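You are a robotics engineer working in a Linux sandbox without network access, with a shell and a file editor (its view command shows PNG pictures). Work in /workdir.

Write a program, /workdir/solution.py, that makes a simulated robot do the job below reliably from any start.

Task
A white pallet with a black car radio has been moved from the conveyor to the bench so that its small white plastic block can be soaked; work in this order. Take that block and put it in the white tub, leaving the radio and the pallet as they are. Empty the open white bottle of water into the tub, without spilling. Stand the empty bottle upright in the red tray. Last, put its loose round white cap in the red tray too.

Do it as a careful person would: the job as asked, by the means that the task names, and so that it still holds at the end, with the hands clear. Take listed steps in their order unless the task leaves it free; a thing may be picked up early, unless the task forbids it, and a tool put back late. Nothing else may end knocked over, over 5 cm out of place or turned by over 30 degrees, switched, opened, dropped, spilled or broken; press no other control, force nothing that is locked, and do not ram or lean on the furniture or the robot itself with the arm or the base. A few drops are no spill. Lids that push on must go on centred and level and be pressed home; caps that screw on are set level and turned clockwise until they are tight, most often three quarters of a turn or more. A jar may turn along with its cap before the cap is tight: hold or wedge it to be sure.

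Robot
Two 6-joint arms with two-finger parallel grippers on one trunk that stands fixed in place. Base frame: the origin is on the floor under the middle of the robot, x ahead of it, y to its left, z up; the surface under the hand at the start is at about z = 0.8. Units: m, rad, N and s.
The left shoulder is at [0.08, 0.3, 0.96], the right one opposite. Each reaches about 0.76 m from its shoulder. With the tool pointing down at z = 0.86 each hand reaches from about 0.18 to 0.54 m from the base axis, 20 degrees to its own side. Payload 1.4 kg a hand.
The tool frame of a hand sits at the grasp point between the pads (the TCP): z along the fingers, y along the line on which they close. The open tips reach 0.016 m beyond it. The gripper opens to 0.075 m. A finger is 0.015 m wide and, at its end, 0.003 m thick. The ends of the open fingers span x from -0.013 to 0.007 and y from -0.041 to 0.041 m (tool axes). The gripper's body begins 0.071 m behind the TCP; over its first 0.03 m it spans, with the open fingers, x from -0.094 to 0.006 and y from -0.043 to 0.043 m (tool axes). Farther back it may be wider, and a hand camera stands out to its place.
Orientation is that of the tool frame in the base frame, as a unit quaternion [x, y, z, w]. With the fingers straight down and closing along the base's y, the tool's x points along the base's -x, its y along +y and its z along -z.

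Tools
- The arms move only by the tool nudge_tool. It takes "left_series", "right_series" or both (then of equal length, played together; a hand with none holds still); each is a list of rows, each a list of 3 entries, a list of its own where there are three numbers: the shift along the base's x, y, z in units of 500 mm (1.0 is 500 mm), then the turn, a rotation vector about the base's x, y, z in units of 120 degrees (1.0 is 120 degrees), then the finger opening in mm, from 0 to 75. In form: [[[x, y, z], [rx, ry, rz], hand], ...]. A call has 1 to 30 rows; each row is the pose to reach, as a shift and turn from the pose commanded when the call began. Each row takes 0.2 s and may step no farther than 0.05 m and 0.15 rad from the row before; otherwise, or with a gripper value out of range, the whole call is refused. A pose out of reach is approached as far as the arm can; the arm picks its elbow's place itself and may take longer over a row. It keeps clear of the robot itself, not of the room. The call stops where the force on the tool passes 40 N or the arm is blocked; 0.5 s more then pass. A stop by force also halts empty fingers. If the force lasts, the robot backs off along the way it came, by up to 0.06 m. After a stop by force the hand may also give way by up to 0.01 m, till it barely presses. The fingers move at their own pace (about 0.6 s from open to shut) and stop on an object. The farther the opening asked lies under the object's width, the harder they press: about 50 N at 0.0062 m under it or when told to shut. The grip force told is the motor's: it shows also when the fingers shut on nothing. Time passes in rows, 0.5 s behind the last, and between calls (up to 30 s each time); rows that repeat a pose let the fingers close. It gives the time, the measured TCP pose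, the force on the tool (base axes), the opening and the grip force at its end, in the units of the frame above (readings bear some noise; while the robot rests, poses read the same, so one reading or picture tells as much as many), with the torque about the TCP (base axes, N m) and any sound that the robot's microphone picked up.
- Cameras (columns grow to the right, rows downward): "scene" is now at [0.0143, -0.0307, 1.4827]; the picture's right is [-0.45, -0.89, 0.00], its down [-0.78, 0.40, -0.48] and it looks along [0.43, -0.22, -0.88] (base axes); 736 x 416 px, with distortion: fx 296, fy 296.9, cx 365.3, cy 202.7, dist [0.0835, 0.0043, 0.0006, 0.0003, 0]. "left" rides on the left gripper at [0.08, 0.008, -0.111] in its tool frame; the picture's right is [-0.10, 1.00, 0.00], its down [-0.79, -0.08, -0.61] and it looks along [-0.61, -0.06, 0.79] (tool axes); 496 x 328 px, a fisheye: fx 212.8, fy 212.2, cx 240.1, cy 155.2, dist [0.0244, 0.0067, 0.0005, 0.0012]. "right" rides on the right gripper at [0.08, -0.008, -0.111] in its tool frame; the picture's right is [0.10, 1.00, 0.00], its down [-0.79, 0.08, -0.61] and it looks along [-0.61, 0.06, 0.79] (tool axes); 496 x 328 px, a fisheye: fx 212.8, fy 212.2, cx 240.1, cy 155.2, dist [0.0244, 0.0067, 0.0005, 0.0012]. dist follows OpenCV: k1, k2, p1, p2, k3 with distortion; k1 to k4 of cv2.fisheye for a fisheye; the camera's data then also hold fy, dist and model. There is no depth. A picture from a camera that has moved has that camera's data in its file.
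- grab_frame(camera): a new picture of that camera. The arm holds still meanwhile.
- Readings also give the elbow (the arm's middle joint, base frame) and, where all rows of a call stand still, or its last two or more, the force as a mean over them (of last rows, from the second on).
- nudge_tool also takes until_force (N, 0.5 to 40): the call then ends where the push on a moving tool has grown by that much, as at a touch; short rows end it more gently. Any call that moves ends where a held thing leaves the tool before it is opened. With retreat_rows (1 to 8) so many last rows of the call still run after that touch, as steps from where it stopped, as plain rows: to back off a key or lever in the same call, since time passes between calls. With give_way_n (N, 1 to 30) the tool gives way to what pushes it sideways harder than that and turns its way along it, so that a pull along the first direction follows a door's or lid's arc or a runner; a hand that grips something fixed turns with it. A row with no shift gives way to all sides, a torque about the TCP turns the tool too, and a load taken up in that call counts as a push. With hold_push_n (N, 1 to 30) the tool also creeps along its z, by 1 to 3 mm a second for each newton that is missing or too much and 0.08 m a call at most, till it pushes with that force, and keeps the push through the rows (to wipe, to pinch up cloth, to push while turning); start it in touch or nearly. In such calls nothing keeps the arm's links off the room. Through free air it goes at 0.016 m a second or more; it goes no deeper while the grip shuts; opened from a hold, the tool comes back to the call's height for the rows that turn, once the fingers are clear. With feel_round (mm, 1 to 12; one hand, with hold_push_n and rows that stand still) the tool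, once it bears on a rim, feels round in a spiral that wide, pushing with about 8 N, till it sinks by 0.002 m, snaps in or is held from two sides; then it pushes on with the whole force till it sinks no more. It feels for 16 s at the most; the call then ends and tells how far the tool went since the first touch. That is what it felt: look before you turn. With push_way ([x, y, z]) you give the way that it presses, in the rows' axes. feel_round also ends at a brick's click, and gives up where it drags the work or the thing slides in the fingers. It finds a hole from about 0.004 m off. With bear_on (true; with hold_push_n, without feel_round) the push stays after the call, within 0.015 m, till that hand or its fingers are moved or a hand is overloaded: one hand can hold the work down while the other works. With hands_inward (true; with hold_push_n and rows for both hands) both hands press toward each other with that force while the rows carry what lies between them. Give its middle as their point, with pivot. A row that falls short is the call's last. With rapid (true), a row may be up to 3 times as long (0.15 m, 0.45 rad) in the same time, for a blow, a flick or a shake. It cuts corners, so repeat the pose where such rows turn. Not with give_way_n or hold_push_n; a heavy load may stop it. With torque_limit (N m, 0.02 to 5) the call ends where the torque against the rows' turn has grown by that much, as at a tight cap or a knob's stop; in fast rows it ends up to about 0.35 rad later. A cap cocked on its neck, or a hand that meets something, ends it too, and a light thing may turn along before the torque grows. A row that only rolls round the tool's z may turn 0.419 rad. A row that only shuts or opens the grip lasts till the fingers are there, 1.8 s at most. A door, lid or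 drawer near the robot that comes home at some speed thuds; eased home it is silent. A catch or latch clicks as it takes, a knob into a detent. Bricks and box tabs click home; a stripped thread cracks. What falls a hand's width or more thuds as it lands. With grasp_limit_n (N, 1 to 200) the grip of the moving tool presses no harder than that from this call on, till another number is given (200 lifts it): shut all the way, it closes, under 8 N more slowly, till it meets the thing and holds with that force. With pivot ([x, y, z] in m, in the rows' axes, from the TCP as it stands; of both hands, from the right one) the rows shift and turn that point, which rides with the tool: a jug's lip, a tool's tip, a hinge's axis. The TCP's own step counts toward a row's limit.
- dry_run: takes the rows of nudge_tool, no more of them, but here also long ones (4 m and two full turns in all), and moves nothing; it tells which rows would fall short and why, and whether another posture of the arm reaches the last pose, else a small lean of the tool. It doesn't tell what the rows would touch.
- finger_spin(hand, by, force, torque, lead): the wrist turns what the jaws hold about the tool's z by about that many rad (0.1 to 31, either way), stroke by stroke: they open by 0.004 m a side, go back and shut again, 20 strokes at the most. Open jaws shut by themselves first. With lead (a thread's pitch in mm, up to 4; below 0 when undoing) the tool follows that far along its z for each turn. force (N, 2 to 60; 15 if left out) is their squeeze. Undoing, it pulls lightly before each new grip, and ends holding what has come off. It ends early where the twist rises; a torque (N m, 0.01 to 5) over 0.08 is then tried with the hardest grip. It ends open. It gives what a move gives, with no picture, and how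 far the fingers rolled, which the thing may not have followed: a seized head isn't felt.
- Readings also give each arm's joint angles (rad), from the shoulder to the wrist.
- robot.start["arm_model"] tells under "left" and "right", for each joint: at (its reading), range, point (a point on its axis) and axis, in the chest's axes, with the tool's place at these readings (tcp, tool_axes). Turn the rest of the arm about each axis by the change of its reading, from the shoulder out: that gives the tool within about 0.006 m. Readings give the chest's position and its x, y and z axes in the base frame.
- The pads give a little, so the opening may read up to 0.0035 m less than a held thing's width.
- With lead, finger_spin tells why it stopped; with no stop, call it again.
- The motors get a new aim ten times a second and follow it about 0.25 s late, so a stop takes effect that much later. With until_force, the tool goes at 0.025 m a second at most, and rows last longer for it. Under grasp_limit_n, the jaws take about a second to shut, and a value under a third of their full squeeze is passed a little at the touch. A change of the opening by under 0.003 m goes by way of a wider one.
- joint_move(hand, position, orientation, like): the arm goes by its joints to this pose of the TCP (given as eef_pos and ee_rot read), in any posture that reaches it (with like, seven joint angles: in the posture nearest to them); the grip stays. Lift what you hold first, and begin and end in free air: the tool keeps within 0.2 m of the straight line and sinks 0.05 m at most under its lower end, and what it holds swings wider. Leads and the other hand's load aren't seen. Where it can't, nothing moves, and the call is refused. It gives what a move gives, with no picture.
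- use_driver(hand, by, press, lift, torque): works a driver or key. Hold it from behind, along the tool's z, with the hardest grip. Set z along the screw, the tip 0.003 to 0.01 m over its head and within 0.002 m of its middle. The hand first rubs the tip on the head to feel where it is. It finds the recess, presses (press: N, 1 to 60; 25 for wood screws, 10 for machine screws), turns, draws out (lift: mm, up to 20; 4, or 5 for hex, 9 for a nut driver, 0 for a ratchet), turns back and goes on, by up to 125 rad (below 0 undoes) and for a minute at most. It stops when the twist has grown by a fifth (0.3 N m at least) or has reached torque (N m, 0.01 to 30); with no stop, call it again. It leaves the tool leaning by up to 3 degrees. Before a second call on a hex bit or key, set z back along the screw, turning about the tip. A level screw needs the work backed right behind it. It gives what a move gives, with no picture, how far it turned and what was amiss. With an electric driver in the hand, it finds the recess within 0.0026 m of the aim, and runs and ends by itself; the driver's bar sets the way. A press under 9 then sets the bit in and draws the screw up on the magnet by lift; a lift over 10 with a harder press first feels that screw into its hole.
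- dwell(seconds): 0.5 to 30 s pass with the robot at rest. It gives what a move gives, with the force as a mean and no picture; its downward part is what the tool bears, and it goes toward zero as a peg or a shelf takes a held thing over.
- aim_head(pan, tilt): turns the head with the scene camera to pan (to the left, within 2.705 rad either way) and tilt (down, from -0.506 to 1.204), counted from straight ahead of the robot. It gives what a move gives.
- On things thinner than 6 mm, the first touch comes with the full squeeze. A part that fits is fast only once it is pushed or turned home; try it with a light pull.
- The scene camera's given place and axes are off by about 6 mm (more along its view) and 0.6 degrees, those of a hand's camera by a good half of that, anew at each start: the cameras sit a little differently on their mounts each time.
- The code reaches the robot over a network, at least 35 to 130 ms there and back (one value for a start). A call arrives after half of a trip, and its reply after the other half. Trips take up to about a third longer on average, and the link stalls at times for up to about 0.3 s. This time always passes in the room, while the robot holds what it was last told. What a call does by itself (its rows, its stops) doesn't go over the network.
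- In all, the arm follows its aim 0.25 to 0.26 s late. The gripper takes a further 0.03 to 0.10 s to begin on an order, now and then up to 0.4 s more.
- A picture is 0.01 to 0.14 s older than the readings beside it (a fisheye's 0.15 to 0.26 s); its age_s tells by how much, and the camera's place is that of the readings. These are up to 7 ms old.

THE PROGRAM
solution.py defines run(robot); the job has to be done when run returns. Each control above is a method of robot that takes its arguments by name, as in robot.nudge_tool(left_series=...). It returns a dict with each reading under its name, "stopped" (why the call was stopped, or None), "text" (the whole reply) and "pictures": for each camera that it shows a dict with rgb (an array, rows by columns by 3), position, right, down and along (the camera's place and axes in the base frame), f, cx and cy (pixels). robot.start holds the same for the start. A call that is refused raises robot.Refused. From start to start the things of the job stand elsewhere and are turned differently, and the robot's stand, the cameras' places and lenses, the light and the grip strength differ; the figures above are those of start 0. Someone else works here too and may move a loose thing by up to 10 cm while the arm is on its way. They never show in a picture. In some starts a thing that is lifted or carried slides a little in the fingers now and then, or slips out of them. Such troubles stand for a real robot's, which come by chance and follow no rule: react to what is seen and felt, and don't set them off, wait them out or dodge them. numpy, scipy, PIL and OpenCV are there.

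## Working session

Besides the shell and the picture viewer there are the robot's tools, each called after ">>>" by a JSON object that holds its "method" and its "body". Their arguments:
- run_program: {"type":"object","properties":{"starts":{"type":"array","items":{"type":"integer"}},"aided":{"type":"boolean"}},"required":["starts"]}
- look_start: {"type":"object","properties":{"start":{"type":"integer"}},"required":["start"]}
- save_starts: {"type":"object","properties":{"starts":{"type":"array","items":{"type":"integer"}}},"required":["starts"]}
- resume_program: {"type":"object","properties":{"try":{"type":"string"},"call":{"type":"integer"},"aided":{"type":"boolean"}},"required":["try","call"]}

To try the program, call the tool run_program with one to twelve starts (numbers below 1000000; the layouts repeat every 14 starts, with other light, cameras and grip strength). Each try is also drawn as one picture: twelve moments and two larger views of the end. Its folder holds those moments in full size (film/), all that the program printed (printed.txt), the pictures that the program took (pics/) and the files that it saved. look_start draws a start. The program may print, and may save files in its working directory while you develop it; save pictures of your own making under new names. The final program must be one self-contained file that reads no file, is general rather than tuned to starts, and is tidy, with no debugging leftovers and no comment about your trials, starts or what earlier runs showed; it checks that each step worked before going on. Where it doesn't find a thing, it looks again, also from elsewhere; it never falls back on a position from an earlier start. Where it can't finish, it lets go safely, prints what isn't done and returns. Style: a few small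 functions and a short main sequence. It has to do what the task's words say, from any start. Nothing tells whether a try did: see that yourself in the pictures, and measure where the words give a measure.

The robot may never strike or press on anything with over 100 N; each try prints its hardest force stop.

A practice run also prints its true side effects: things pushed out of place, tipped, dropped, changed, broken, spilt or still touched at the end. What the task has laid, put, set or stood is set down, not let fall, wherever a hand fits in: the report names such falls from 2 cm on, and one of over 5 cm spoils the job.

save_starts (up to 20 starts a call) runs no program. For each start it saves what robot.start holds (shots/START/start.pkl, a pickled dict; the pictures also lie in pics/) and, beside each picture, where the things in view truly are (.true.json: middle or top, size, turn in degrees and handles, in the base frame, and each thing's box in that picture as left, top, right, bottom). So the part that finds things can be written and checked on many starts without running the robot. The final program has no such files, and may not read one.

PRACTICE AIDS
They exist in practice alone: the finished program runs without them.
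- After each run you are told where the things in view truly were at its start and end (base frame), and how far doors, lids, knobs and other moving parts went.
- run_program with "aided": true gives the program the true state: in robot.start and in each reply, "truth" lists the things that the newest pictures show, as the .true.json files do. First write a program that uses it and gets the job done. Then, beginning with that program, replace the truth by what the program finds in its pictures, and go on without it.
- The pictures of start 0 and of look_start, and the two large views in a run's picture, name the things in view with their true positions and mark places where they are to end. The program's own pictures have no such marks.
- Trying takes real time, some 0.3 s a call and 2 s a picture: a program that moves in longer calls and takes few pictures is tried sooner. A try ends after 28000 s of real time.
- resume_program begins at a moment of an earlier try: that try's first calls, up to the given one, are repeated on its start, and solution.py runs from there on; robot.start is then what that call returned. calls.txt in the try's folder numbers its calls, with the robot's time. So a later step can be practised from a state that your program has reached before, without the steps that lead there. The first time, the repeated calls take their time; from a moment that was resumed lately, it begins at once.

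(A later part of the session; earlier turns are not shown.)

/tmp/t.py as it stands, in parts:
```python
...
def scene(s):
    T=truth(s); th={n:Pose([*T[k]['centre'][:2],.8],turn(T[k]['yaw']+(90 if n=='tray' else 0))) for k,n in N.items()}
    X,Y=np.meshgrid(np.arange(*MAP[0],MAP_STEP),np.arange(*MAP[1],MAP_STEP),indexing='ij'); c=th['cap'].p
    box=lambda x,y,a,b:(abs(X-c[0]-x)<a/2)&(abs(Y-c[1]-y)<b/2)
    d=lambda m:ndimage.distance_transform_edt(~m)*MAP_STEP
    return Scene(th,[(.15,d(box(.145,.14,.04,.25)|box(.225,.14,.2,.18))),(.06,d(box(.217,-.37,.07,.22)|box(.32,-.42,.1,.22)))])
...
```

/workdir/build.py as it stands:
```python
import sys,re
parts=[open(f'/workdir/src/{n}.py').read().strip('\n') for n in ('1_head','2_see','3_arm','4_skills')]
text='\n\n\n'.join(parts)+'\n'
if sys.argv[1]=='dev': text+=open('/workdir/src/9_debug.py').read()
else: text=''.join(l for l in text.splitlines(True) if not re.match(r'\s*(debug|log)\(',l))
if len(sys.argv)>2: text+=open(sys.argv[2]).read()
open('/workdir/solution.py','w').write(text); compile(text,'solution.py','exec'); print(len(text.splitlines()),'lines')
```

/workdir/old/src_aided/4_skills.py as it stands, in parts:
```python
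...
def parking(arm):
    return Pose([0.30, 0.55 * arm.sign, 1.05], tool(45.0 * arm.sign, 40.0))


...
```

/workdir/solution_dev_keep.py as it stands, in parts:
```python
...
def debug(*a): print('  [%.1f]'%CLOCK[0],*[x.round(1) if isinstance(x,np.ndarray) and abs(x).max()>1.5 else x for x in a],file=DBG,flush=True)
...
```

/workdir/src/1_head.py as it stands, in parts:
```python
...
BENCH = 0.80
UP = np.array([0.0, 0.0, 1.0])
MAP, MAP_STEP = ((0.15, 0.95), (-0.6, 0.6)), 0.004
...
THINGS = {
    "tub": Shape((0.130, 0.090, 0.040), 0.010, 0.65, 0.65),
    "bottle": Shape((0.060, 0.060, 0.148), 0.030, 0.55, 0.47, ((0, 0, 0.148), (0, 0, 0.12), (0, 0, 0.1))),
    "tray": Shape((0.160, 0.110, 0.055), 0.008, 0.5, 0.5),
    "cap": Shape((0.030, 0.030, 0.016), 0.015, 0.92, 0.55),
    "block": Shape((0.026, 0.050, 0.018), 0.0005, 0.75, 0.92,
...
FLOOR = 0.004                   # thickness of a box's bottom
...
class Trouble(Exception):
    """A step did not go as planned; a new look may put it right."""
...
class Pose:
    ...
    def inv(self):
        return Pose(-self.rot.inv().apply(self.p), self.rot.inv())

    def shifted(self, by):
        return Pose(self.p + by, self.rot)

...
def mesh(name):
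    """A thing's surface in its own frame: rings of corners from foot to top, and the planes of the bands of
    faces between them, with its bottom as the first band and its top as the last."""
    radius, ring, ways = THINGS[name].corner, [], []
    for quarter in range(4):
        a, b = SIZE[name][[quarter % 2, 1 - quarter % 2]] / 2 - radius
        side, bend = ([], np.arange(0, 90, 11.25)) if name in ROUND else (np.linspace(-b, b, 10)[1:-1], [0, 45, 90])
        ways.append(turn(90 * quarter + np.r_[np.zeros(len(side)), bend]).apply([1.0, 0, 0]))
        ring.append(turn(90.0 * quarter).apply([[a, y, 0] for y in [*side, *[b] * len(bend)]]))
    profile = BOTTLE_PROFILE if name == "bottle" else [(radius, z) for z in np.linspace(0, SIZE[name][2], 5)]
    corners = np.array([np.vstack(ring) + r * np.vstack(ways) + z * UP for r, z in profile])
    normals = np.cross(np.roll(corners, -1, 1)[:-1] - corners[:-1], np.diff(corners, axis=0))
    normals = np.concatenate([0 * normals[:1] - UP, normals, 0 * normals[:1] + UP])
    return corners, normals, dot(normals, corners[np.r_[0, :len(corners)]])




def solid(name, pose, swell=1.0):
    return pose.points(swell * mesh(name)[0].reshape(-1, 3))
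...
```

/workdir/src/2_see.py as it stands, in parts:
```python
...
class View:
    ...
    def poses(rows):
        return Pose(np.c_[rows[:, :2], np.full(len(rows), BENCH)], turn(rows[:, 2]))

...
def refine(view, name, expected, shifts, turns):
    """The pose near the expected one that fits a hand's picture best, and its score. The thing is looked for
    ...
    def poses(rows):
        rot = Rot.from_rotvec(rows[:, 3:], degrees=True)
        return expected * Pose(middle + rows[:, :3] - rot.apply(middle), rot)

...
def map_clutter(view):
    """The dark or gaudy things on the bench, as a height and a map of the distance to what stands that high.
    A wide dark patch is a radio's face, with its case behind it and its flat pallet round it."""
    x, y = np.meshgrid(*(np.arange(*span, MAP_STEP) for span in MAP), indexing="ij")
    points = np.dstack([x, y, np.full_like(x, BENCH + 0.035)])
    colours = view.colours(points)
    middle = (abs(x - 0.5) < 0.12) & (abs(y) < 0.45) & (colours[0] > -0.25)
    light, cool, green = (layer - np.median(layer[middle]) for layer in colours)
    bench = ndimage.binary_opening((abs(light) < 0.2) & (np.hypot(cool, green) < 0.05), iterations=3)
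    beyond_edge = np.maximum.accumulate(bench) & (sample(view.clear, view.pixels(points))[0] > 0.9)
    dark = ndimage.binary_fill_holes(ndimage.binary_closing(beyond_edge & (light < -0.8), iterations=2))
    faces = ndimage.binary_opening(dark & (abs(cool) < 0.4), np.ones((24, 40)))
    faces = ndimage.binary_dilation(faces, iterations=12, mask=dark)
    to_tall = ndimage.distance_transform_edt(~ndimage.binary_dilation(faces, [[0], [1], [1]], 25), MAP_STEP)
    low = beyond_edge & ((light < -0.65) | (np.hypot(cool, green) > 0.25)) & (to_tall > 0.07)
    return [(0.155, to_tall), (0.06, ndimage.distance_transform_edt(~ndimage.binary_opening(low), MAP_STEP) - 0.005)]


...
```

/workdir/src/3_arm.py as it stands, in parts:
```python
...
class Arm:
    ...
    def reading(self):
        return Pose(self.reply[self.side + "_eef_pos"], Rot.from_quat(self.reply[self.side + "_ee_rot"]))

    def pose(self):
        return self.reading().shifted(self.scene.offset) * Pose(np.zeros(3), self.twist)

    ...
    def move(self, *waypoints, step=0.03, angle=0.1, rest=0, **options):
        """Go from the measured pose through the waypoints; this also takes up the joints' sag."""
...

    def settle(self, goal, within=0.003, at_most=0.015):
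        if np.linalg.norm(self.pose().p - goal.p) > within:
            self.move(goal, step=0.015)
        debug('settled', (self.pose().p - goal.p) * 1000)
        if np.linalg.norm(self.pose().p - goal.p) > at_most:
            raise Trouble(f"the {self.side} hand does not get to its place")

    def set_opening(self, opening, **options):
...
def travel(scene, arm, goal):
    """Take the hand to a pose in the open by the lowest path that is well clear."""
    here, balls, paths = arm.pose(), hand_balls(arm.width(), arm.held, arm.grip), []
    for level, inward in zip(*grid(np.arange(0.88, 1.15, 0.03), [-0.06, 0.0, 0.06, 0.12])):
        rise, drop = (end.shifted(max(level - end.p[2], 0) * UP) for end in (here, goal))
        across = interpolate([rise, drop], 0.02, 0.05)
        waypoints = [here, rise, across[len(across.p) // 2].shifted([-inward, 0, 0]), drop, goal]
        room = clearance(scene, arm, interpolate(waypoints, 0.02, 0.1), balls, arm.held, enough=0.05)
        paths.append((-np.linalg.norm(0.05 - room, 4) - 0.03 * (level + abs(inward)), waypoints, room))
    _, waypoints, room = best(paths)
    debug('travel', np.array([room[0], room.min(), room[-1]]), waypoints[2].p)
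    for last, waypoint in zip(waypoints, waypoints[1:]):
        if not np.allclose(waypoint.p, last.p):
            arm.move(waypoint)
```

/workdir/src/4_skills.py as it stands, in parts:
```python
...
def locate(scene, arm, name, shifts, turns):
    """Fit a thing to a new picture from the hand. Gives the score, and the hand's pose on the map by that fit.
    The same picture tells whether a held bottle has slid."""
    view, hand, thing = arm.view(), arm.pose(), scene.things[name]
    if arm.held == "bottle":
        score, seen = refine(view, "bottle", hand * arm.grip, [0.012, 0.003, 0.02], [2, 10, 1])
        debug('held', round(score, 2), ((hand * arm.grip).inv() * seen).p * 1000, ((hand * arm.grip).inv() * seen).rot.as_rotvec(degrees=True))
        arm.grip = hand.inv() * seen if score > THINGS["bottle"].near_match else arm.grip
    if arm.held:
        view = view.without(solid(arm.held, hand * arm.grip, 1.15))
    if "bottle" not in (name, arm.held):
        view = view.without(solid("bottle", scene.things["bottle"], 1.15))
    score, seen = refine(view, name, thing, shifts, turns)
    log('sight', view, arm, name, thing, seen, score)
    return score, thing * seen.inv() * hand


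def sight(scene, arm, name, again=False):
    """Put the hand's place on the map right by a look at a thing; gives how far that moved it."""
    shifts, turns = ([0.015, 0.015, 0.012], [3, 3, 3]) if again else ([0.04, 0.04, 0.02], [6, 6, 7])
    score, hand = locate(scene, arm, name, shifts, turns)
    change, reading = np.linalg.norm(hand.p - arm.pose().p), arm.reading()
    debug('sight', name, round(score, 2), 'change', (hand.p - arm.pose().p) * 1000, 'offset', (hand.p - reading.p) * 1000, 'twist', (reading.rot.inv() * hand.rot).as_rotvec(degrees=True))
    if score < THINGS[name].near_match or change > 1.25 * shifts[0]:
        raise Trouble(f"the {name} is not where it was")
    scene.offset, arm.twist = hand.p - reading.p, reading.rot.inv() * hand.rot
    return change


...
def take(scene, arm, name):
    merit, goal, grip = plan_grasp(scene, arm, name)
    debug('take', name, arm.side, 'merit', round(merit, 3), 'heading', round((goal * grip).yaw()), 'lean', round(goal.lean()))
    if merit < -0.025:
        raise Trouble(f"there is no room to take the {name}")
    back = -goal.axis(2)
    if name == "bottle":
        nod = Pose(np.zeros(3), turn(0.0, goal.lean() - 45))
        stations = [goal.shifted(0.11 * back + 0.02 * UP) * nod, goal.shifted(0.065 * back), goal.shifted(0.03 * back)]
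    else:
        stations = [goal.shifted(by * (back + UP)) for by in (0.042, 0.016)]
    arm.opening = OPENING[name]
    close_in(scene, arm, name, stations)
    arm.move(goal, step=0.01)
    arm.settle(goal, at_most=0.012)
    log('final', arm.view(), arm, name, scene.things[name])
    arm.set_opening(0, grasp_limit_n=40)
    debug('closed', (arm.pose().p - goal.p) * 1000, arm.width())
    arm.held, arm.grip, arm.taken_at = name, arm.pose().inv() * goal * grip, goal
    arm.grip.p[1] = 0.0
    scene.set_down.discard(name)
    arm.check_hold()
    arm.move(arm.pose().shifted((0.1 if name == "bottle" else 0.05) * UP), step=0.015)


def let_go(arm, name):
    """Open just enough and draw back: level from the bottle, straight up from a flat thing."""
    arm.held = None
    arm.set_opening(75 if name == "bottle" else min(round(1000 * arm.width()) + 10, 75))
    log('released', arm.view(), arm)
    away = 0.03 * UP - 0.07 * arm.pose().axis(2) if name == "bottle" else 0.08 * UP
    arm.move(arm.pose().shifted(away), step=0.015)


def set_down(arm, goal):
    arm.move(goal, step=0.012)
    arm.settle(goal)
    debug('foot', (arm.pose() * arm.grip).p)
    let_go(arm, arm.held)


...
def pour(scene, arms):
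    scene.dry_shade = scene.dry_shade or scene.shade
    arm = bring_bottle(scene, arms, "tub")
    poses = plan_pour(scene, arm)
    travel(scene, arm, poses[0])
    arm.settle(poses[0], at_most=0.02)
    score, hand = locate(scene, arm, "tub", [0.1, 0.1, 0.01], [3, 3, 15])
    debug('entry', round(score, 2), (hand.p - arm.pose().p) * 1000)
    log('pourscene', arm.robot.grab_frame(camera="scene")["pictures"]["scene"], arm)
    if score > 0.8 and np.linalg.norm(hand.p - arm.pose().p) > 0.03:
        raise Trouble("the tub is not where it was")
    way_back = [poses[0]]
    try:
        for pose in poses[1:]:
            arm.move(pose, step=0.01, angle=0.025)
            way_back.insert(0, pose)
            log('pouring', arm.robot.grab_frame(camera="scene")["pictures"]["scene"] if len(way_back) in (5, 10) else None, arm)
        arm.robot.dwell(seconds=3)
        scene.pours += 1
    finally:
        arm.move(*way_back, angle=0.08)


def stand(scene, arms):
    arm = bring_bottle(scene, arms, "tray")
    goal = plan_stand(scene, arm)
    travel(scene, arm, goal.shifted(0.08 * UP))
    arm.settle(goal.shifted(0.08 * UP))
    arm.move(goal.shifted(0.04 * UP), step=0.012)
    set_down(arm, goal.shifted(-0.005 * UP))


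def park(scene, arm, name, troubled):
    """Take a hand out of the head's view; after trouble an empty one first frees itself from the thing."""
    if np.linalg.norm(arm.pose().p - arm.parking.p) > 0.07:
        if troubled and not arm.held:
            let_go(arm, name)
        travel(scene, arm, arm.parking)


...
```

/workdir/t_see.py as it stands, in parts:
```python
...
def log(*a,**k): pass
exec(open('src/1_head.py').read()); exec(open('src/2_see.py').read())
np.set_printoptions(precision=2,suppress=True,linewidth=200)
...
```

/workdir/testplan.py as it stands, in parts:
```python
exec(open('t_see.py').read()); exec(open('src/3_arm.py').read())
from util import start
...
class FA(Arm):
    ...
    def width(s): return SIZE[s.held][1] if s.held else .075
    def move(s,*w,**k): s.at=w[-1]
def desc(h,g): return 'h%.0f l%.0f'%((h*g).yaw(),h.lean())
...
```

View /workdir/v/a.png

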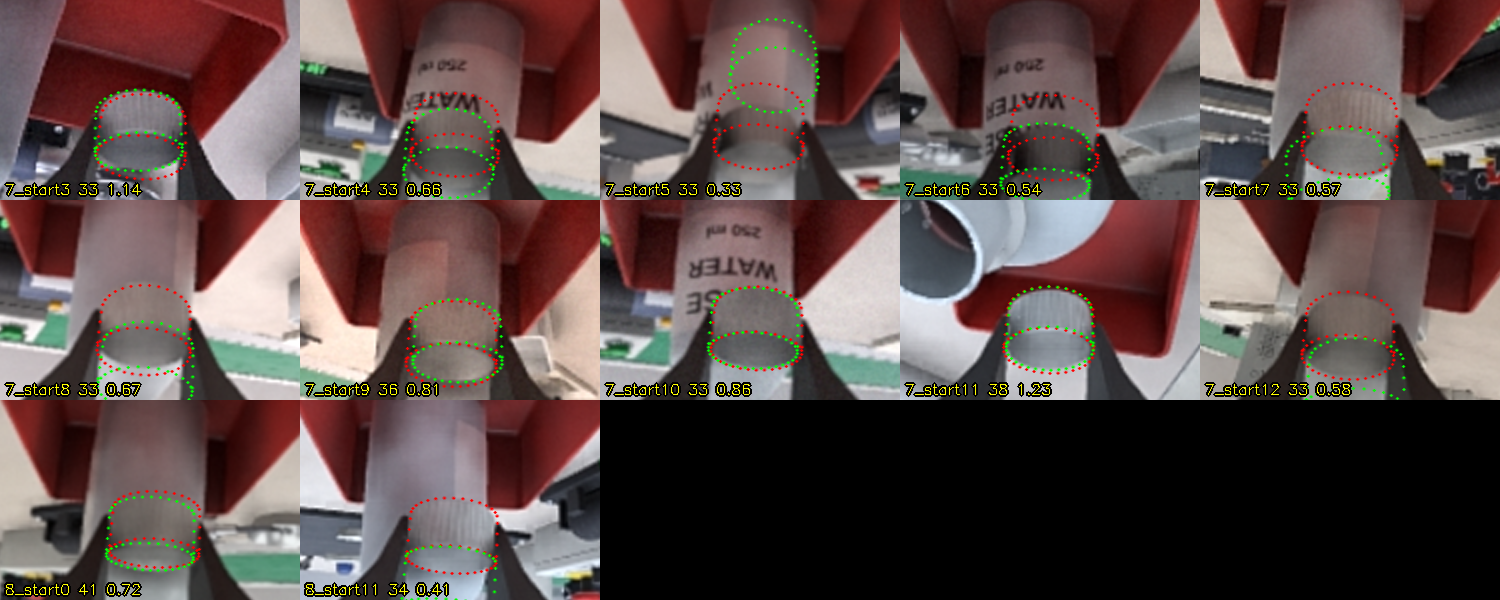

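View /workdir/runs/008_start11/film.png

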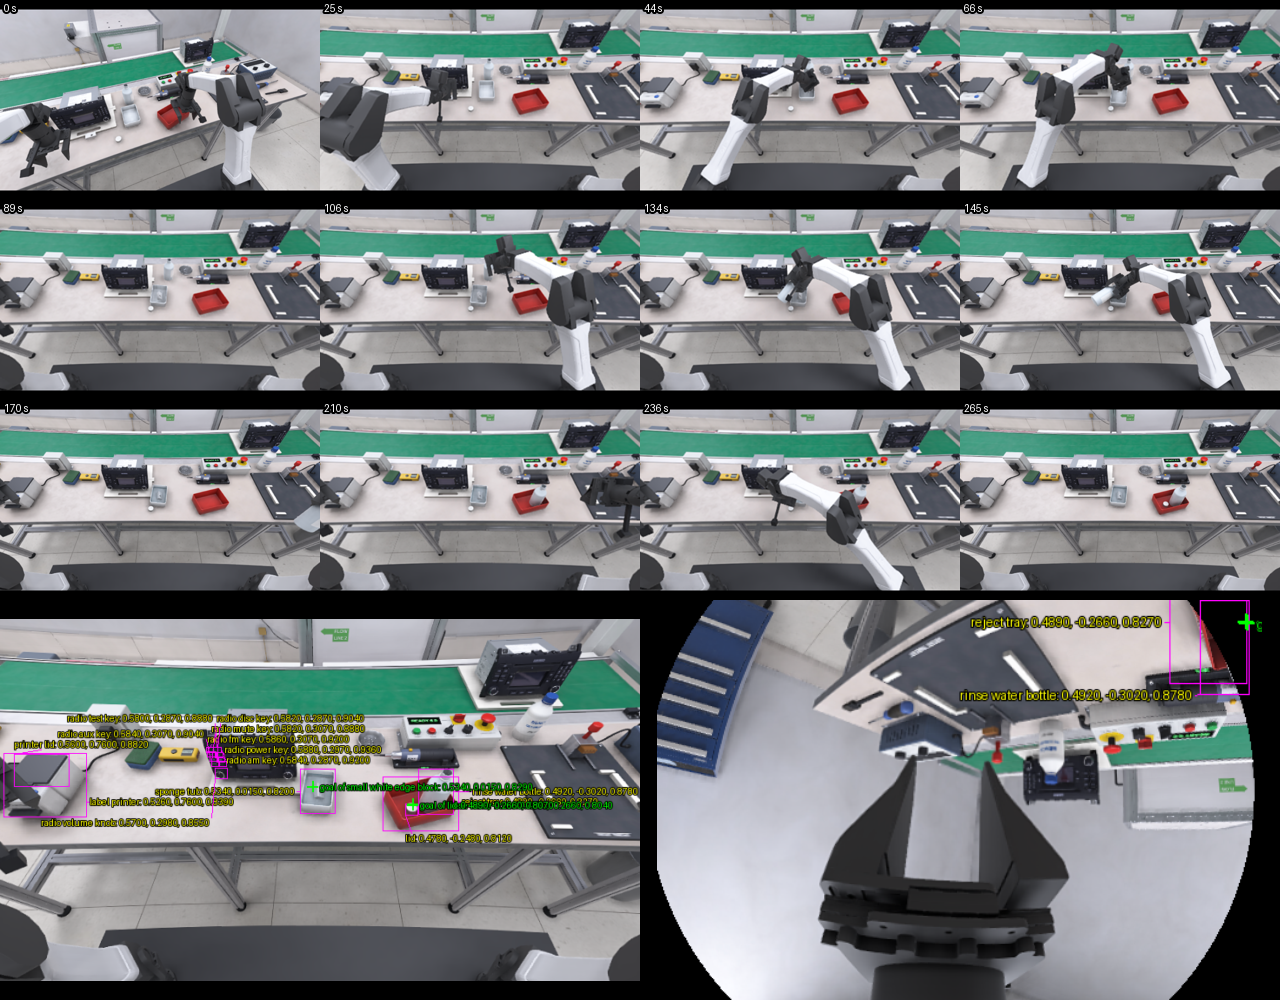

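```bash
cd /workdir && cat > edit1.py <<'E'
import re
def sub(path,a,b):
    s=open(path).read(); assert s.count(a)==1,(path,a,s.count(a)); open(path,'w').write(s.replace(a,b))
E
cat > e.py <<'E'
exec(open('edit1.py').read())
sub('src/1_head.py','''len(corners)]])




def solid''','''len(corners)]])


def solid''')
sub('src/2_see.py','''    return [(0.155, to_tall), (0.06, ndimage.distance_transform_edt(~ndimage.binary_opening(low), MAP_STEP) - 0.005)]''',
'''    to_low = ndimage.distance_transform_edt(~ndimage.binary_opening(low), MAP_STEP)
    return [(0.155, to_tall - 0.012), (0.018, to_tall - 0.03), (0.06, to_low - 0.005)]''')
sub('src/3_arm.py','''    def settle(self, goal, within=0.003, at_most=0.015):
        if np.linalg.norm(self.pose().p - goal.p) > within:
            self.move(goal, step=0.015)
        debug('settled', (self.pose().p - goal.p) * 1000)
        if np.linalg.norm(self.pose().p - goal.p) > at_most:
            raise Trouble(f"the {self.side} hand does not get to its place")
''','''    def distance(self, goal):
        return np.linalg.norm(self.pose().p - goal.p)

    def reach(self, goal, within=0.012, at_most=0.03, **pace):
        """Move to a pose, and once more if the soft joints leave the hand off it."""
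        for _ in range(2):
            self.move(goal, **pace)
            debug('reach', (self.pose().p - goal.p) * 1000) if within < .01 or self.distance(goal) > within else 0
            if self.distance(goal) < within:
                return
        if self.distance(goal) > at_most:
            raise Trouble(f"the {self.side} hand does not get to its place")
''')
sub('src/3_arm.py','''            arm.move(waypoint)''','''            arm.reach(waypoint)''')
sub('src/3_arm.py','''        if not np.allclose(waypoint.p, last.p):''','''        if not np.allclose(waypoint.p, last.p):''')
sub('src/4_skills.py','''    The same picture tells whether a held bottle has slid."""
    view, hand, thing = arm.view(), arm.pose(), scene.things[name]
    if arm.held == "bottle":
        score, seen = refine(view, "bottle", hand * arm.grip, [0.012, 0.003, 0.02], [2, 10, 1])
''','''    The same picture tells whether what the hand holds has slid."""
    view, hand, thing = arm.view(), arm.pose(), scene.things[name]
    if arm.held:
        score, seen = refine(view, arm.held, (hand * arm.grip).shifted(-0.005 * UP), [0.012, 0.003, 0.016], [2, 12, 1])
''')
sub('src/4_skills.py','''        arm.grip = hand.inv() * seen if score > THINGS["bottle"].near_match else arm.grip
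    if arm.held:
''','''        arm.grip = hand.inv() * seen if score > 0.72 else arm.grip
''')
sub('src/4_skills.py','''    change, reading = np.linalg.norm(hand.p - arm.pose().p), arm.reading()''','''    change, reading = arm.distance(hand), arm.reading()''')
sub('src/4_skills.py','''    arm.move(goal, step=0.01)
    arm.settle(goal, at_most=0.012)
''','''    arm.reach(goal, within=0.003, at_most=0.012, step=0.01)
''')
sub('src/4_skills.py','''    arm.move(arm.pose().shifted((0.1 if name == "bottle" else 0.05) * UP), step=0.015)
''','''    arm.reach(arm.pose().shifted((0.08 if name == "bottle" else 0.06) * UP), step=0.015)
''')
sub('src/4_skills.py','''    arm.move(arm.pose().shifted(away), step=0.015)


def set_down(arm, goal):
    arm.move(goal, step=0.012)
    arm.settle(goal)
    debug('foot', (arm.pose() * arm.grip).p)
    let_go(arm, arm.held)
''','''    arm.reach(arm.pose().shifted(away), step=0.015)


def set_down(arm, goal):
    """Lower the held thing to its place, and let go only if it has got there."""
    arm.reach(goal.shifted(0.02 * UP), within=0.003, at_most=0.015, step=0.012)
    arm.move(goal, step=0.008)
    debug('foot', (arm.pose() * arm.grip).p, (arm.pose().p - goal.p) * 1000)
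    if arm.distance(goal) > 0.02:
        raise Trouble(f"the {arm.held} does not come down")
    let_go(arm, arm.held)
''')
sub('src/4_skills.py','''    set_down(arm, goal)
    scene.set_down.add(name)''','''    too_low = BENCH + FLOOR + 0.002 - solid(name, goal * arm.grip)[:, 2].min()
    set_down(arm, goal.shifted(max(too_low, 0) * UP))
    scene.set_down.add(name)''')
sub('src/4_skills.py','''    arm.settle(poses[0], at_most=0.02)
''','''    arm.reach(poses[0], within=0.008, at_most=0.02)
''')
sub('src/4_skills.py','''    if score > 0.8 and np.linalg.norm(hand.p - arm.pose().p) > 0.03:''','''    if score > 0.8 and arm.distance(hand) > 0.03:''')
sub('src/4_skills.py','''    arm.settle(goal.shifted(0.08 * UP))
    arm.move(goal.shifted(0.04 * UP), step=0.012)
''','''    arm.reach(goal.shifted(0.065 * UP), within=0.003, at_most=0.015, step=0.012)
''')
sub('src/4_skills.py','''    """Take a hand out of the head's view; after trouble an empty one first frees itself from the thing."""
    if np.linalg.norm(arm.pose().p - arm.parking.p) > 0.07:
        if troubled and not arm.held:
            let_go(arm, name)
''','''    """Take a hand out of the head's view; after trouble it first gets clear of whatever it is at."""
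    if arm.distance(arm.parking) > 0.07:
        if troubled and arm.held:
            arm.reach(arm.pose().shifted(0.05 * UP), step=0.015)
        elif troubled:
            let_go(arm, name)
''')
E
python3 e.py && python3 build.py dev && sed -i 's/    def move(s,\*w,\*\*k): s.at=w\[-1\]/    def move(s,*w,**k): s.at=w[-1]/' testplan.py && OMP_NUM_THREADS=1 python3 testplan.py | cut -c1-260 | grep -v "^   "
```

```text
898 lines
start0 T[50 49 50]0.97 block h0 l45 0.008 -> h-47 l48 0.006 T[25 22 22]1.00 T[50 50 50]1.00 bottle h-30 l65 0.029 marg [0.599] 
start1 T[50 48 49]0.97 block h0 l45 0.010 -> h37 l43 0.010 T[21 21 36]0.90 T[50 49 50]1.00 bottle h-30 l65 0.029 marg [0.537] 
start2 T[50 42 42]0.97 block h0 l45 0.000 -> h-67 l30 0.024 T[14 14 50]0.89 T[50 49 49]1.00 bottle h55 l62 0.029 marg [0.804] 
start3 T[50 49 50]0.96 block h3 l45 0.016 -> h-55 l46 0.013 T[26 18 18]0.90 T[50 50 50]1.01 bottle h45 l56 0.024 marg [0.846] 
start4 T[50 49 50]0.97 block h0 l45 0.008 -> h-7 l35 0.023 T[20 20 47]0.89 T[50 47 47]1.01 bottle h65 l56 0.026 marg [0.405] 
start5 T[50 50 50]0.96 block h0 l45 0.019 -> h-72 l37 0.023 T[30 30 48]0.91 T[50 50 50]1.00 bottle h10 l56 0.027 marg [1.116] 
start6 T[50 49 49]0.97 block h0 l45 0.012 -> h-98 l31 0.023 T[24 24 26]0.91 T[50 48 48]1.00 bottle h55 l65 0.028 marg [0.299] 
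start7 T[50 49 50]0.97 block h0 l45 0.008 -> h-68 l36 0.018 T[20 20 24]0.90 T[50 50 50]1.00 bottle h-15 l65 0.030 marg [0.865] 
start8 T[50 50 50]0.96 block h0 l45 0.015 -> h-69 l38 0.017 T[25 24 24]0.90 T[50 50 50]1.00 bottle h-5 l65 0.030 marg [0.916] 
start9 T[50 50 50]0.96 block h0 l45 0.012 -> h-21 l44 0.019 T[25 25 42]0.91 T[50 48 48]1.00 bottle h40 l65 0.027 marg [0.265] 
start10 T[50 49 49]0.97 block h0 l45 0.016 -> h-85 l33 0.024 T[27 27 49]0.91 T[50 48 48]1.00 bottle h35 l65 0.021 marg [0.249] 
start11 T[50 36 36]0.97 block h0 l45 -0.007 -> h-61 l43 0.013 T[ 3  3 19]0.90 T[50 48 48]1.00 bottle h45 l65 0.027 marg [0.309] 
start12 T[50 46 46]0.97 block h0 l45 0.004 -> h-76 l36 0.020 T[16 16 24]0.90 T[50 49 49]1.00 bottle h35 l65 0.029 marg [0.595] 
[0.202] [0.736]
```

>>> {"method": "run_program", "body": {"starts": [0,11,15,17], "aided": true}}

```text
start 0: the program ran to its end; ended at 287 s after 165 calls; force stops 0; side effects: none; picture: runs/010_start0/film.png
truly, at the start (base frame, m): small white edge block middle [0.472, 0.142, 0.809], turned -90.0 degrees; sponge tub middle [0.584, -0.073, 0.82], turned 178.0 degrees; rinse water bottle middle [0.562, -0.177, 0.874], turned 12.0 degrees; reject tray top [0.405, -0.222, 0.804], turned 58.0 degrees; lid middle [0.4, 0.01, 0.808], turned -90.0 degrees; reject tray middle [0.405, -0.222, 0.827], turned 58.0 degrees; radio volume knob middle [0.52, 0.248, 0.855], turned to 0.0 degrees (shut 0.0, open 270.0); radio mute key middle [0.532, 0.256, 0.888], slid to -0.0 (shut 0.0, open 0.001); radio aux key middle [0.534, 0.256, 0.904], slid to -0.0 (shut 0.0, open 0.001); radio test key middle [0.53, 0.237, 0.888], slid to -0.0 (shut 0.0, open 0.001); radio fm key middle [0.536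, 0.256, 0.92], slid to -0.0 (shut 0.0, open 0.001); radio disc key middle [0.532, 0.237, 0.904], slid to -0.0 (shut 0.0, open 0.001); radio am key middle [0.534, 0.237, 0.92], slid to -0.0 (shut 0.0, open 0.001); radio lower left soft key middle [0.527, 0.211, 0.881], slid to -0.0 (shut 0.0, open 0.001); radio power key middle [0.538, 0.246, 0.936], slid to -0.0 (shut 0.0, open 0.001); radio upper left soft key middle [0.53, 0.211, 0.902], slid to -0.0 (shut 0.0, open 0.001)
truly, at the end (base frame, m): sponge tub middle [0.585, -0.068, 0.82], turned 177.0 degrees; rinse water bottle middle [0.435, -0.225, 0.878], turned 128.0 degrees; reject tray top [0.405, -0.222, 0.804], turned 58.0 degrees; lid middle [0.392, -0.205, 0.812], turned -31.0 degrees; reject tray middle [0.405, -0.222, 0.827], turned 58.0 degrees; blue print button middle [0.434, 0.68, 0.877], slid to -0.0 (shut 0.0, open 0.002); printer lid middle [0.51, 0.71, 0.882], turned to -0.0 degrees (shut 0.0, open 110.0); label printer middle [0.476, 0.71, 0.839], turned -90.0 degrees; radio fm key middle [0.536, 0.256, 0.92], slid to -0.0 (shut 0.0, open 0.001); radio power key middle [0.538, 0.246, 0.936], slid to -0.0 (shut 0.0, open 0.001); marker pen middle [0.405, 0.835, 0.809], turned -20.0 degrees; radio aux key middle [0.534, 0.256, 0.904], slid to -0.0 (shut 0.0, open 0.001); radio mute key middle [0.532, 0.256, 0.888], slid to -0.0 (shut 0.0, open 0.001); radio am key middle [0.534, 0.237, 0.92], slid to -0.0 (shut 0.0, open 0.001); sponge middle [0.63, 0.515, 0.816]; radio disc key middle [0.532, 0.237, 0.904], slid to -0.0 (shut 0.0, open 0.001)
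truly, parts that move: radio volume knob turns from 0 (shut) to 270 (open) degrees: 0 at the start, 0 to 0 on the way, 0 at the end; radio mute key slides from 0 (shut) to 1 (open) mm: -0 at the start, -0 to -0 on the way, -0 at the end; radio aux key slides from 0 (shut) to 1 (open) mm: -0 at the start, -0 to -0 on the way, -0 at the end; radio test key slides from 0 (shut) to 1 (open) mm: -0 at the start, -0 to -0 on the way, -0 at the end; radio fm key slides from 0 (shut) to 1 (open) mm: -0 at the start, -0 to -0 on the way, -0 at the end; radio disc key slides from 0 (shut) to 1 (open) mm: -0 at the start, -0 to -0 on the way, -0 at the end; radio am key slides from 0 (shut) to 1 (open) mm: -0 at the start, -0 to -0 on the way, -0 at the end; radio lower left soft key slides from 0 (shut) to 1 (open) mm: -0 at the start, -0 to -0 on the way, -0 at the end
the bottle is not in the fingers
Done.

start 11: the program ran to its end; ended at 326 s after 181 calls; force stops 0; side effects: none; picture: runs/010_start11/film.png
truly, at the start (base frame, m): small white edge block middle [0.522, 0.192, 0.809], turned -90.0 degrees; sponge tub middle [0.57, -0.03, 0.82], turned 0.0 degrees; rinse water bottle middle [0.696, -0.045, 0.874], turned 45.0 degrees; reject tray top [0.489, -0.266, 0.804], turned 17.0 degrees; lid middle [0.45, 0.06, 0.808], turned -90.0 degrees; reject tray middle [0.489, -0.266, 0.827], turned 17.0 degrees; radio volume knob middle [0.57, 0.298, 0.855], turned to 0.0 degrees (shut 0.0, open 270.0); radio test key middle [0.58, 0.287, 0.888], slid to -0.0 (shut 0.0, open 0.001); radio lower left soft key middle [0.577, 0.261, 0.881], slid to -0.0 (shut 0.0, open 0.001); radio mute key middle [0.582, 0.306, 0.888], slid to -0.0 (shut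 0.0, open 0.001); radio disc key middle [0.582, 0.287, 0.904], slid to -0.0 (shut 0.0, open 0.001); radio upper left soft key middle [0.58, 0.261, 0.902], slid to -0.0 (shut 0.0, open 0.001); radio aux key middle [0.584, 0.306, 0.904], slid to -0.0 (shut 0.0, open 0.001); radio am key middle [0.584, 0.287, 0.92], slid to -0.0 (shut 0.0, open 0.001); radio fm key middle [0.586, 0.306, 0.92], slid to -0.0 (shut 0.0, open 0.001); radio back key middle [0.571, 0.226, 0.844], slid to -0.0 (shut 0.0, open 0.001)
truly, at the end (base frame, m): sponge tub middle [0.568, -0.031, 0.82], turned 0.0 degrees; rinse water bottle middle [0.514, -0.292, 0.878], turned 62.0 degrees; reject tray top [0.489, -0.266, 0.804], turned 17.0 degrees; lid middle [0.488, -0.244, 0.812], turned -154.0 degrees; reject tray middle [0.489, -0.266, 0.827], turned 17.0 degrees; label printer middle [0.526, 0.76, 0.839], turned -90.0 degrees; printer lid middle [0.56, 0.76, 0.882], turned to -0.0 degrees (shut 0.0, open 110.0); radio fm key middle [0.586, 0.306, 0.92], slid to -0.0 (shut 0.0, open 0.001); radio power key middle [0.588, 0.296, 0.936], slid to -0.0 (shut 0.0, open 0.001); radio aux key middle [0.584, 0.306, 0.904], slid to -0.0 (shut 0.0, open 0.001); radio mute key middle [0.582, 0.306, 0.888], slid to -0.0 (shut 0.0, open 0.001); radio am key middle [0.584, 0.287, 0.92], slid to -0.0 (shut 0.0, open 0.001); radio disc key middle [0.582, 0.287, 0.904], slid to -0.0 (shut 0.0, open 0.001); radio test key middle [0.58, 0.287, 0.888], slid to -0.0 (shut 0.0, open 0.001); radio volume knob middle [0.57, 0.298, 0.855], turned to 0.0 degrees (shut 0.0, open 270.0); radio upper left soft key middle [0.58, 0.261, 0.902], slid to -0.0 (shut 0.0, open 0.001)
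truly, parts that move: radio volume knob turns from 0 (shut) to 270 (open) degrees: 0 at the start, 0 to 0 on the way, 0 at the end; radio test key slides from 0 (shut) to 1 (open) mm: -0 at the start, -0 to -0 on the way, -0 at the end; radio lower left soft key slides from 0 (shut) to 1 (open) mm: -0 at the start, -0 to -0 on the way, -0 at the end; radio mute key slides from 0 (shut) to 1 (open) mm: -0 at the start, -0 to -0 on the way, -0 at the end; radio disc key slides from 0 (shut) to 1 (open) mm: -0 at the start, -0 to -0 on the way, -0 at the end; radio upper left soft key slides from 0 (shut) to 1 (open) mm: -0 at the start, -0 to -0 on the way, -0 at the end; radio aux key slides from 0 (shut) to 1 (open) mm: -0 at the start, -0 to -0 on the way, -0 at the end; radio am key slides from 0 (shut) to 1 (open) mm: -0 at the start, -0 to -0 on the way, -0 at the end
the right hand does not get to its place
the bottle is not in the fingers
Done.

start 15: the program ran to its end; ended at 251 s after 140 calls; force stops 0; side effects: none; picture: runs/010_start15/film.png
truly, at the start (base frame, m): small white edge block middle [0.422, 0.192, 0.809], turned -90.0 degrees; sponge tub middle [0.522, -0.037, 0.82], turned -18.0 degrees; rinse water bottle middle [0.509, -0.167, 0.874], turned -178.0 degrees; reject tray top [0.368, -0.231, 0.804], turned -93.0 degrees; lid middle [0.35, 0.06, 0.808], turned -90.0 degrees; reject tray middle [0.368, -0.231, 0.827], turned -93.0 degrees; radio volume knob middle [0.47, 0.298, 0.855], turned to 0.0 degrees (shut 0.0, open 270.0); radio test key middle [0.48, 0.287, 0.888], slid to -0.0 (shut 0.0, open 0.001); radio lower left soft key middle [0.477, 0.261, 0.881], slid to -0.0 (shut 0.0, open 0.001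); radio mute key middle [0.482, 0.306, 0.888], slid to -0.0 (shut 0.0, open 0.001); radio disc key middle [0.482, 0.287, 0.904], slid to -0.0 (shut 0.0, open 0.001); radio aux key middle [0.484, 0.306, 0.904], slid to -0.0 (shut 0.0, open 0.001); radio upper left soft key middle [0.48, 0.261, 0.902], slid to -0.0 (shut 0.0, open 0.001); electric screwdriver middle [0.567, -0.307, 0.831], turned -90.0 degrees; radio am key middle [0.484, 0.287, 0.92], slid to -0.0 (shut 0.0, open 0.001); radio fm key middle [0.486, 0.306, 0.92], slid to -0.0 (shut 0.0, open 0.001)
truly, at the end (base frame, m): sponge tub middle [0.522, -0.037, 0.82], turned -18.0 degrees; rinse water bottle middle [0.403, -0.234, 0.878], turned -112.0 degrees; reject tray top [0.368, -0.231, 0.804], turned -93.0 degrees; lid middle [0.34, -0.238, 0.812], turned -119.0 degrees; reject tray middle [0.368, -0.231, 0.827], turned -93.0 degrees; blue print button middle [0.384, 0.73, 0.877], slid to -0.0 (shut 0.0, open 0.002); printer lid middle [0.46, 0.76, 0.882], turned to -0.0 degrees (shut 0.0, open 110.0); label printer middle [0.426, 0.76, 0.839], turned -90.0 degrees; radio fm key middle [0.486, 0.306, 0.92], slid to -0.0 (shut 0.0, open 0.001); radio power key middle [0.488, 0.296, 0.936], slid to -0.0 (shut 0.0, open 0.001); radio aux key middle [0.484, 0.306, 0.904], slid to -0.0 (shut 0.0, open 0.001); radio mute key middle [0.482, 0.306, 0.888], slid to -0.0 (shut 0.0, open 0.001); radio am key middle [0.484, 0.287, 0.92], slid to -0.0 (shut 0.0, open 0.001); radio disc key middle [0.482, 0.287, 0.904], slid to -0.0 (shut 0.0, open 0.001); radio test key middle [0.48, 0.287, 0.888], slid to -0.0 (shut 0.0, open 0.001); radio volume knob middle [0.47, 0.298, 0.855], turned to 0.0 degrees (shut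 0.0, open 270.0)
truly, parts that move: radio volume knob turns from 0 (shut) to 270 (open) degrees: 0 at the start, 0 to 0 on the way, 0 at the end; radio test key slides from 0 (shut) to 1 (open) mm: -0 at the start, -0 to -0 on the way, -0 at the end; radio lower left soft key slides from 0 (shut) to 1 (open) mm: -0 at the start, -0 to -0 on the way, -0 at the end; radio mute key slides from 0 (shut) to 1 (open) mm: -0 at the start, -0 to -0 on the way, -0 at the end; radio disc key slides from 0 (shut) to 1 (open) mm: -0 at the start, -0 to -0 on the way, -0 at the end; radio aux key slides from 0 (shut) to 1 (open) mm: -0 at the start, -0 to -0 on the way, -0 at the end; radio upper left soft key slides from 0 (shut) to 1 (open) mm: -0 at the start, -0 to -0 on the way, -0 at the end; radio am key slides from 0 (shut) to 1 (open) mm: -0 at the start, -0 to -0 on the way, -0 at the end
Done.

start 17: the program ran to its end; ended at 227 s after 113 calls; force stops 0; side effects: none; picture: runs/010_start17/film.png
truly, at the start (base frame, m): small white edge block middle [0.504, 0.151, 0.809], turned 93.0 degrees; sponge tub middle [0.585, -0.072, 0.82], turned -172.0 degrees; rinse water bottle middle [0.622, -0.205, 0.874], turned -9.0 degrees; reject tray top [0.507, -0.288, 0.804], turned 180.0 degrees; lid middle [0.45, 0.01, 0.808], turned -90.0 degrees; reject tray middle [0.507, -0.288, 0.827], turned 180.0 degrees; radio volume knob middle [0.57, 0.248, 0.855], turned to 0.0 degrees (shut 0.0, open 270.0); radio mute key middle [0.582, 0.256, 0.888], slid to -0.0 (shut 0.0, open 0.001); radio aux key middle [0.584, 0.256, 0.904], slid to -0.0 (shut 0.0, open 0.001); radio test key middle [0.58, 0.237, 0.888], slid to -0.0 (shut 0.0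, open 0.001); radio disc key middle [0.582, 0.237, 0.904], slid to -0.0 (shut 0.0, open 0.001); radio fm key middle [0.586, 0.256, 0.92], slid to -0.0 (shut 0.0, open 0.001); radio lower left soft key middle [0.577, 0.211, 0.881], slid to -0.0 (shut 0.0, open 0.001); radio am key middle [0.584, 0.237, 0.92], slid to -0.0 (shut 0.0, open 0.001); radio upper left soft key middle [0.58, 0.211, 0.902], slid to -0.0 (shut 0.0, open 0.001); radio power key middle [0.588, 0.246, 0.936], slid to -0.0 (shut 0.0, open 0.001)
truly, at the end (base frame, m): small white edge block middle [0.596, -0.07, 0.813], turned 33.0 degrees; sponge tub middle [0.585, -0.072, 0.82], turned -172.0 degrees; rinse water bottle middle [0.622, -0.205, 0.874], turned -9.0 degrees; reject tray top [0.507, -0.288, 0.804], turned 180.0 degrees; lid middle [0.45, 0.01, 0.808], turned -90.0 degrees; reject tray middle [0.507, -0.288, 0.827], turned 180.0 degrees; blue print button middle [0.484, 0.68, 0.877], slid to -0.0 (shut 0.0, open 0.002); label printer middle [0.526, 0.71, 0.839], turned -90.0 degrees; printer lid middle [0.56, 0.71, 0.882], turned to -0.0 degrees (shut 0.0, open 110.0); marker pen middle [0.455, 0.835, 0.809], turned -20.0 degrees; radio fm key middle [0.586, 0.256, 0.92], slid to -0.0 (shut 0.0, open 0.001); radio power key middle [0.588, 0.246, 0.936], slid to -0.0 (shut 0.0, open 0.001); radio aux key middle [0.584, 0.256, 0.904], slid to -0.0 (shut 0.0, open 0.001); radio mute key middle [0.582, 0.256, 0.888], slid to -0.0 (shut 0.0, open 0.001); radio am key middle [0.584, 0.237, 0.92], slid to -0.0 (shut 0.0, open 0.001)
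truly, parts that move: radio volume knob turns from 0 (shut) to 270 (open) degrees: 0 at the start, 0 to 0 on the way, 0 at the end; radio mute key slides from 0 (shut) to 1 (open) mm: -0 at the start, -0 to -0 on the way, -0 at the end; radio aux key slides from 0 (shut) to 1 (open) mm: -0 at the start, -0 to -0 on the way, -0 at the end; radio test key slides from 0 (shut) to 1 (open) mm: -0 at the start, -0 to -0 on the way, -0 at the end; radio disc key slides from 0 (shut) to 1 (open) mm: -0 at the start, -0 to -0 on the way, -0 at the end; radio fm key slides from 0 (shut) to 1 (open) mm: -0 at the start, -0 to -0 on the way, -0 at the end; radio lower left soft key slides from 0 (shut) to 1 (open) mm: -0 at the start, -0 to -0 on the way, -0 at the end; radio am key slides from 0 (shut) to 1 (open) mm: -0 at the start, -0 to -0 on the way, -0 at the end
the bottle is not where it was
the bottle is not where it was
the bottle is not where it was
the bottle is not where it was
the bottle is not where it was
the bottle is not where it was
Not done: empty the bottle into the tub; stand the bottle in the tray; put the cap in the tray
```

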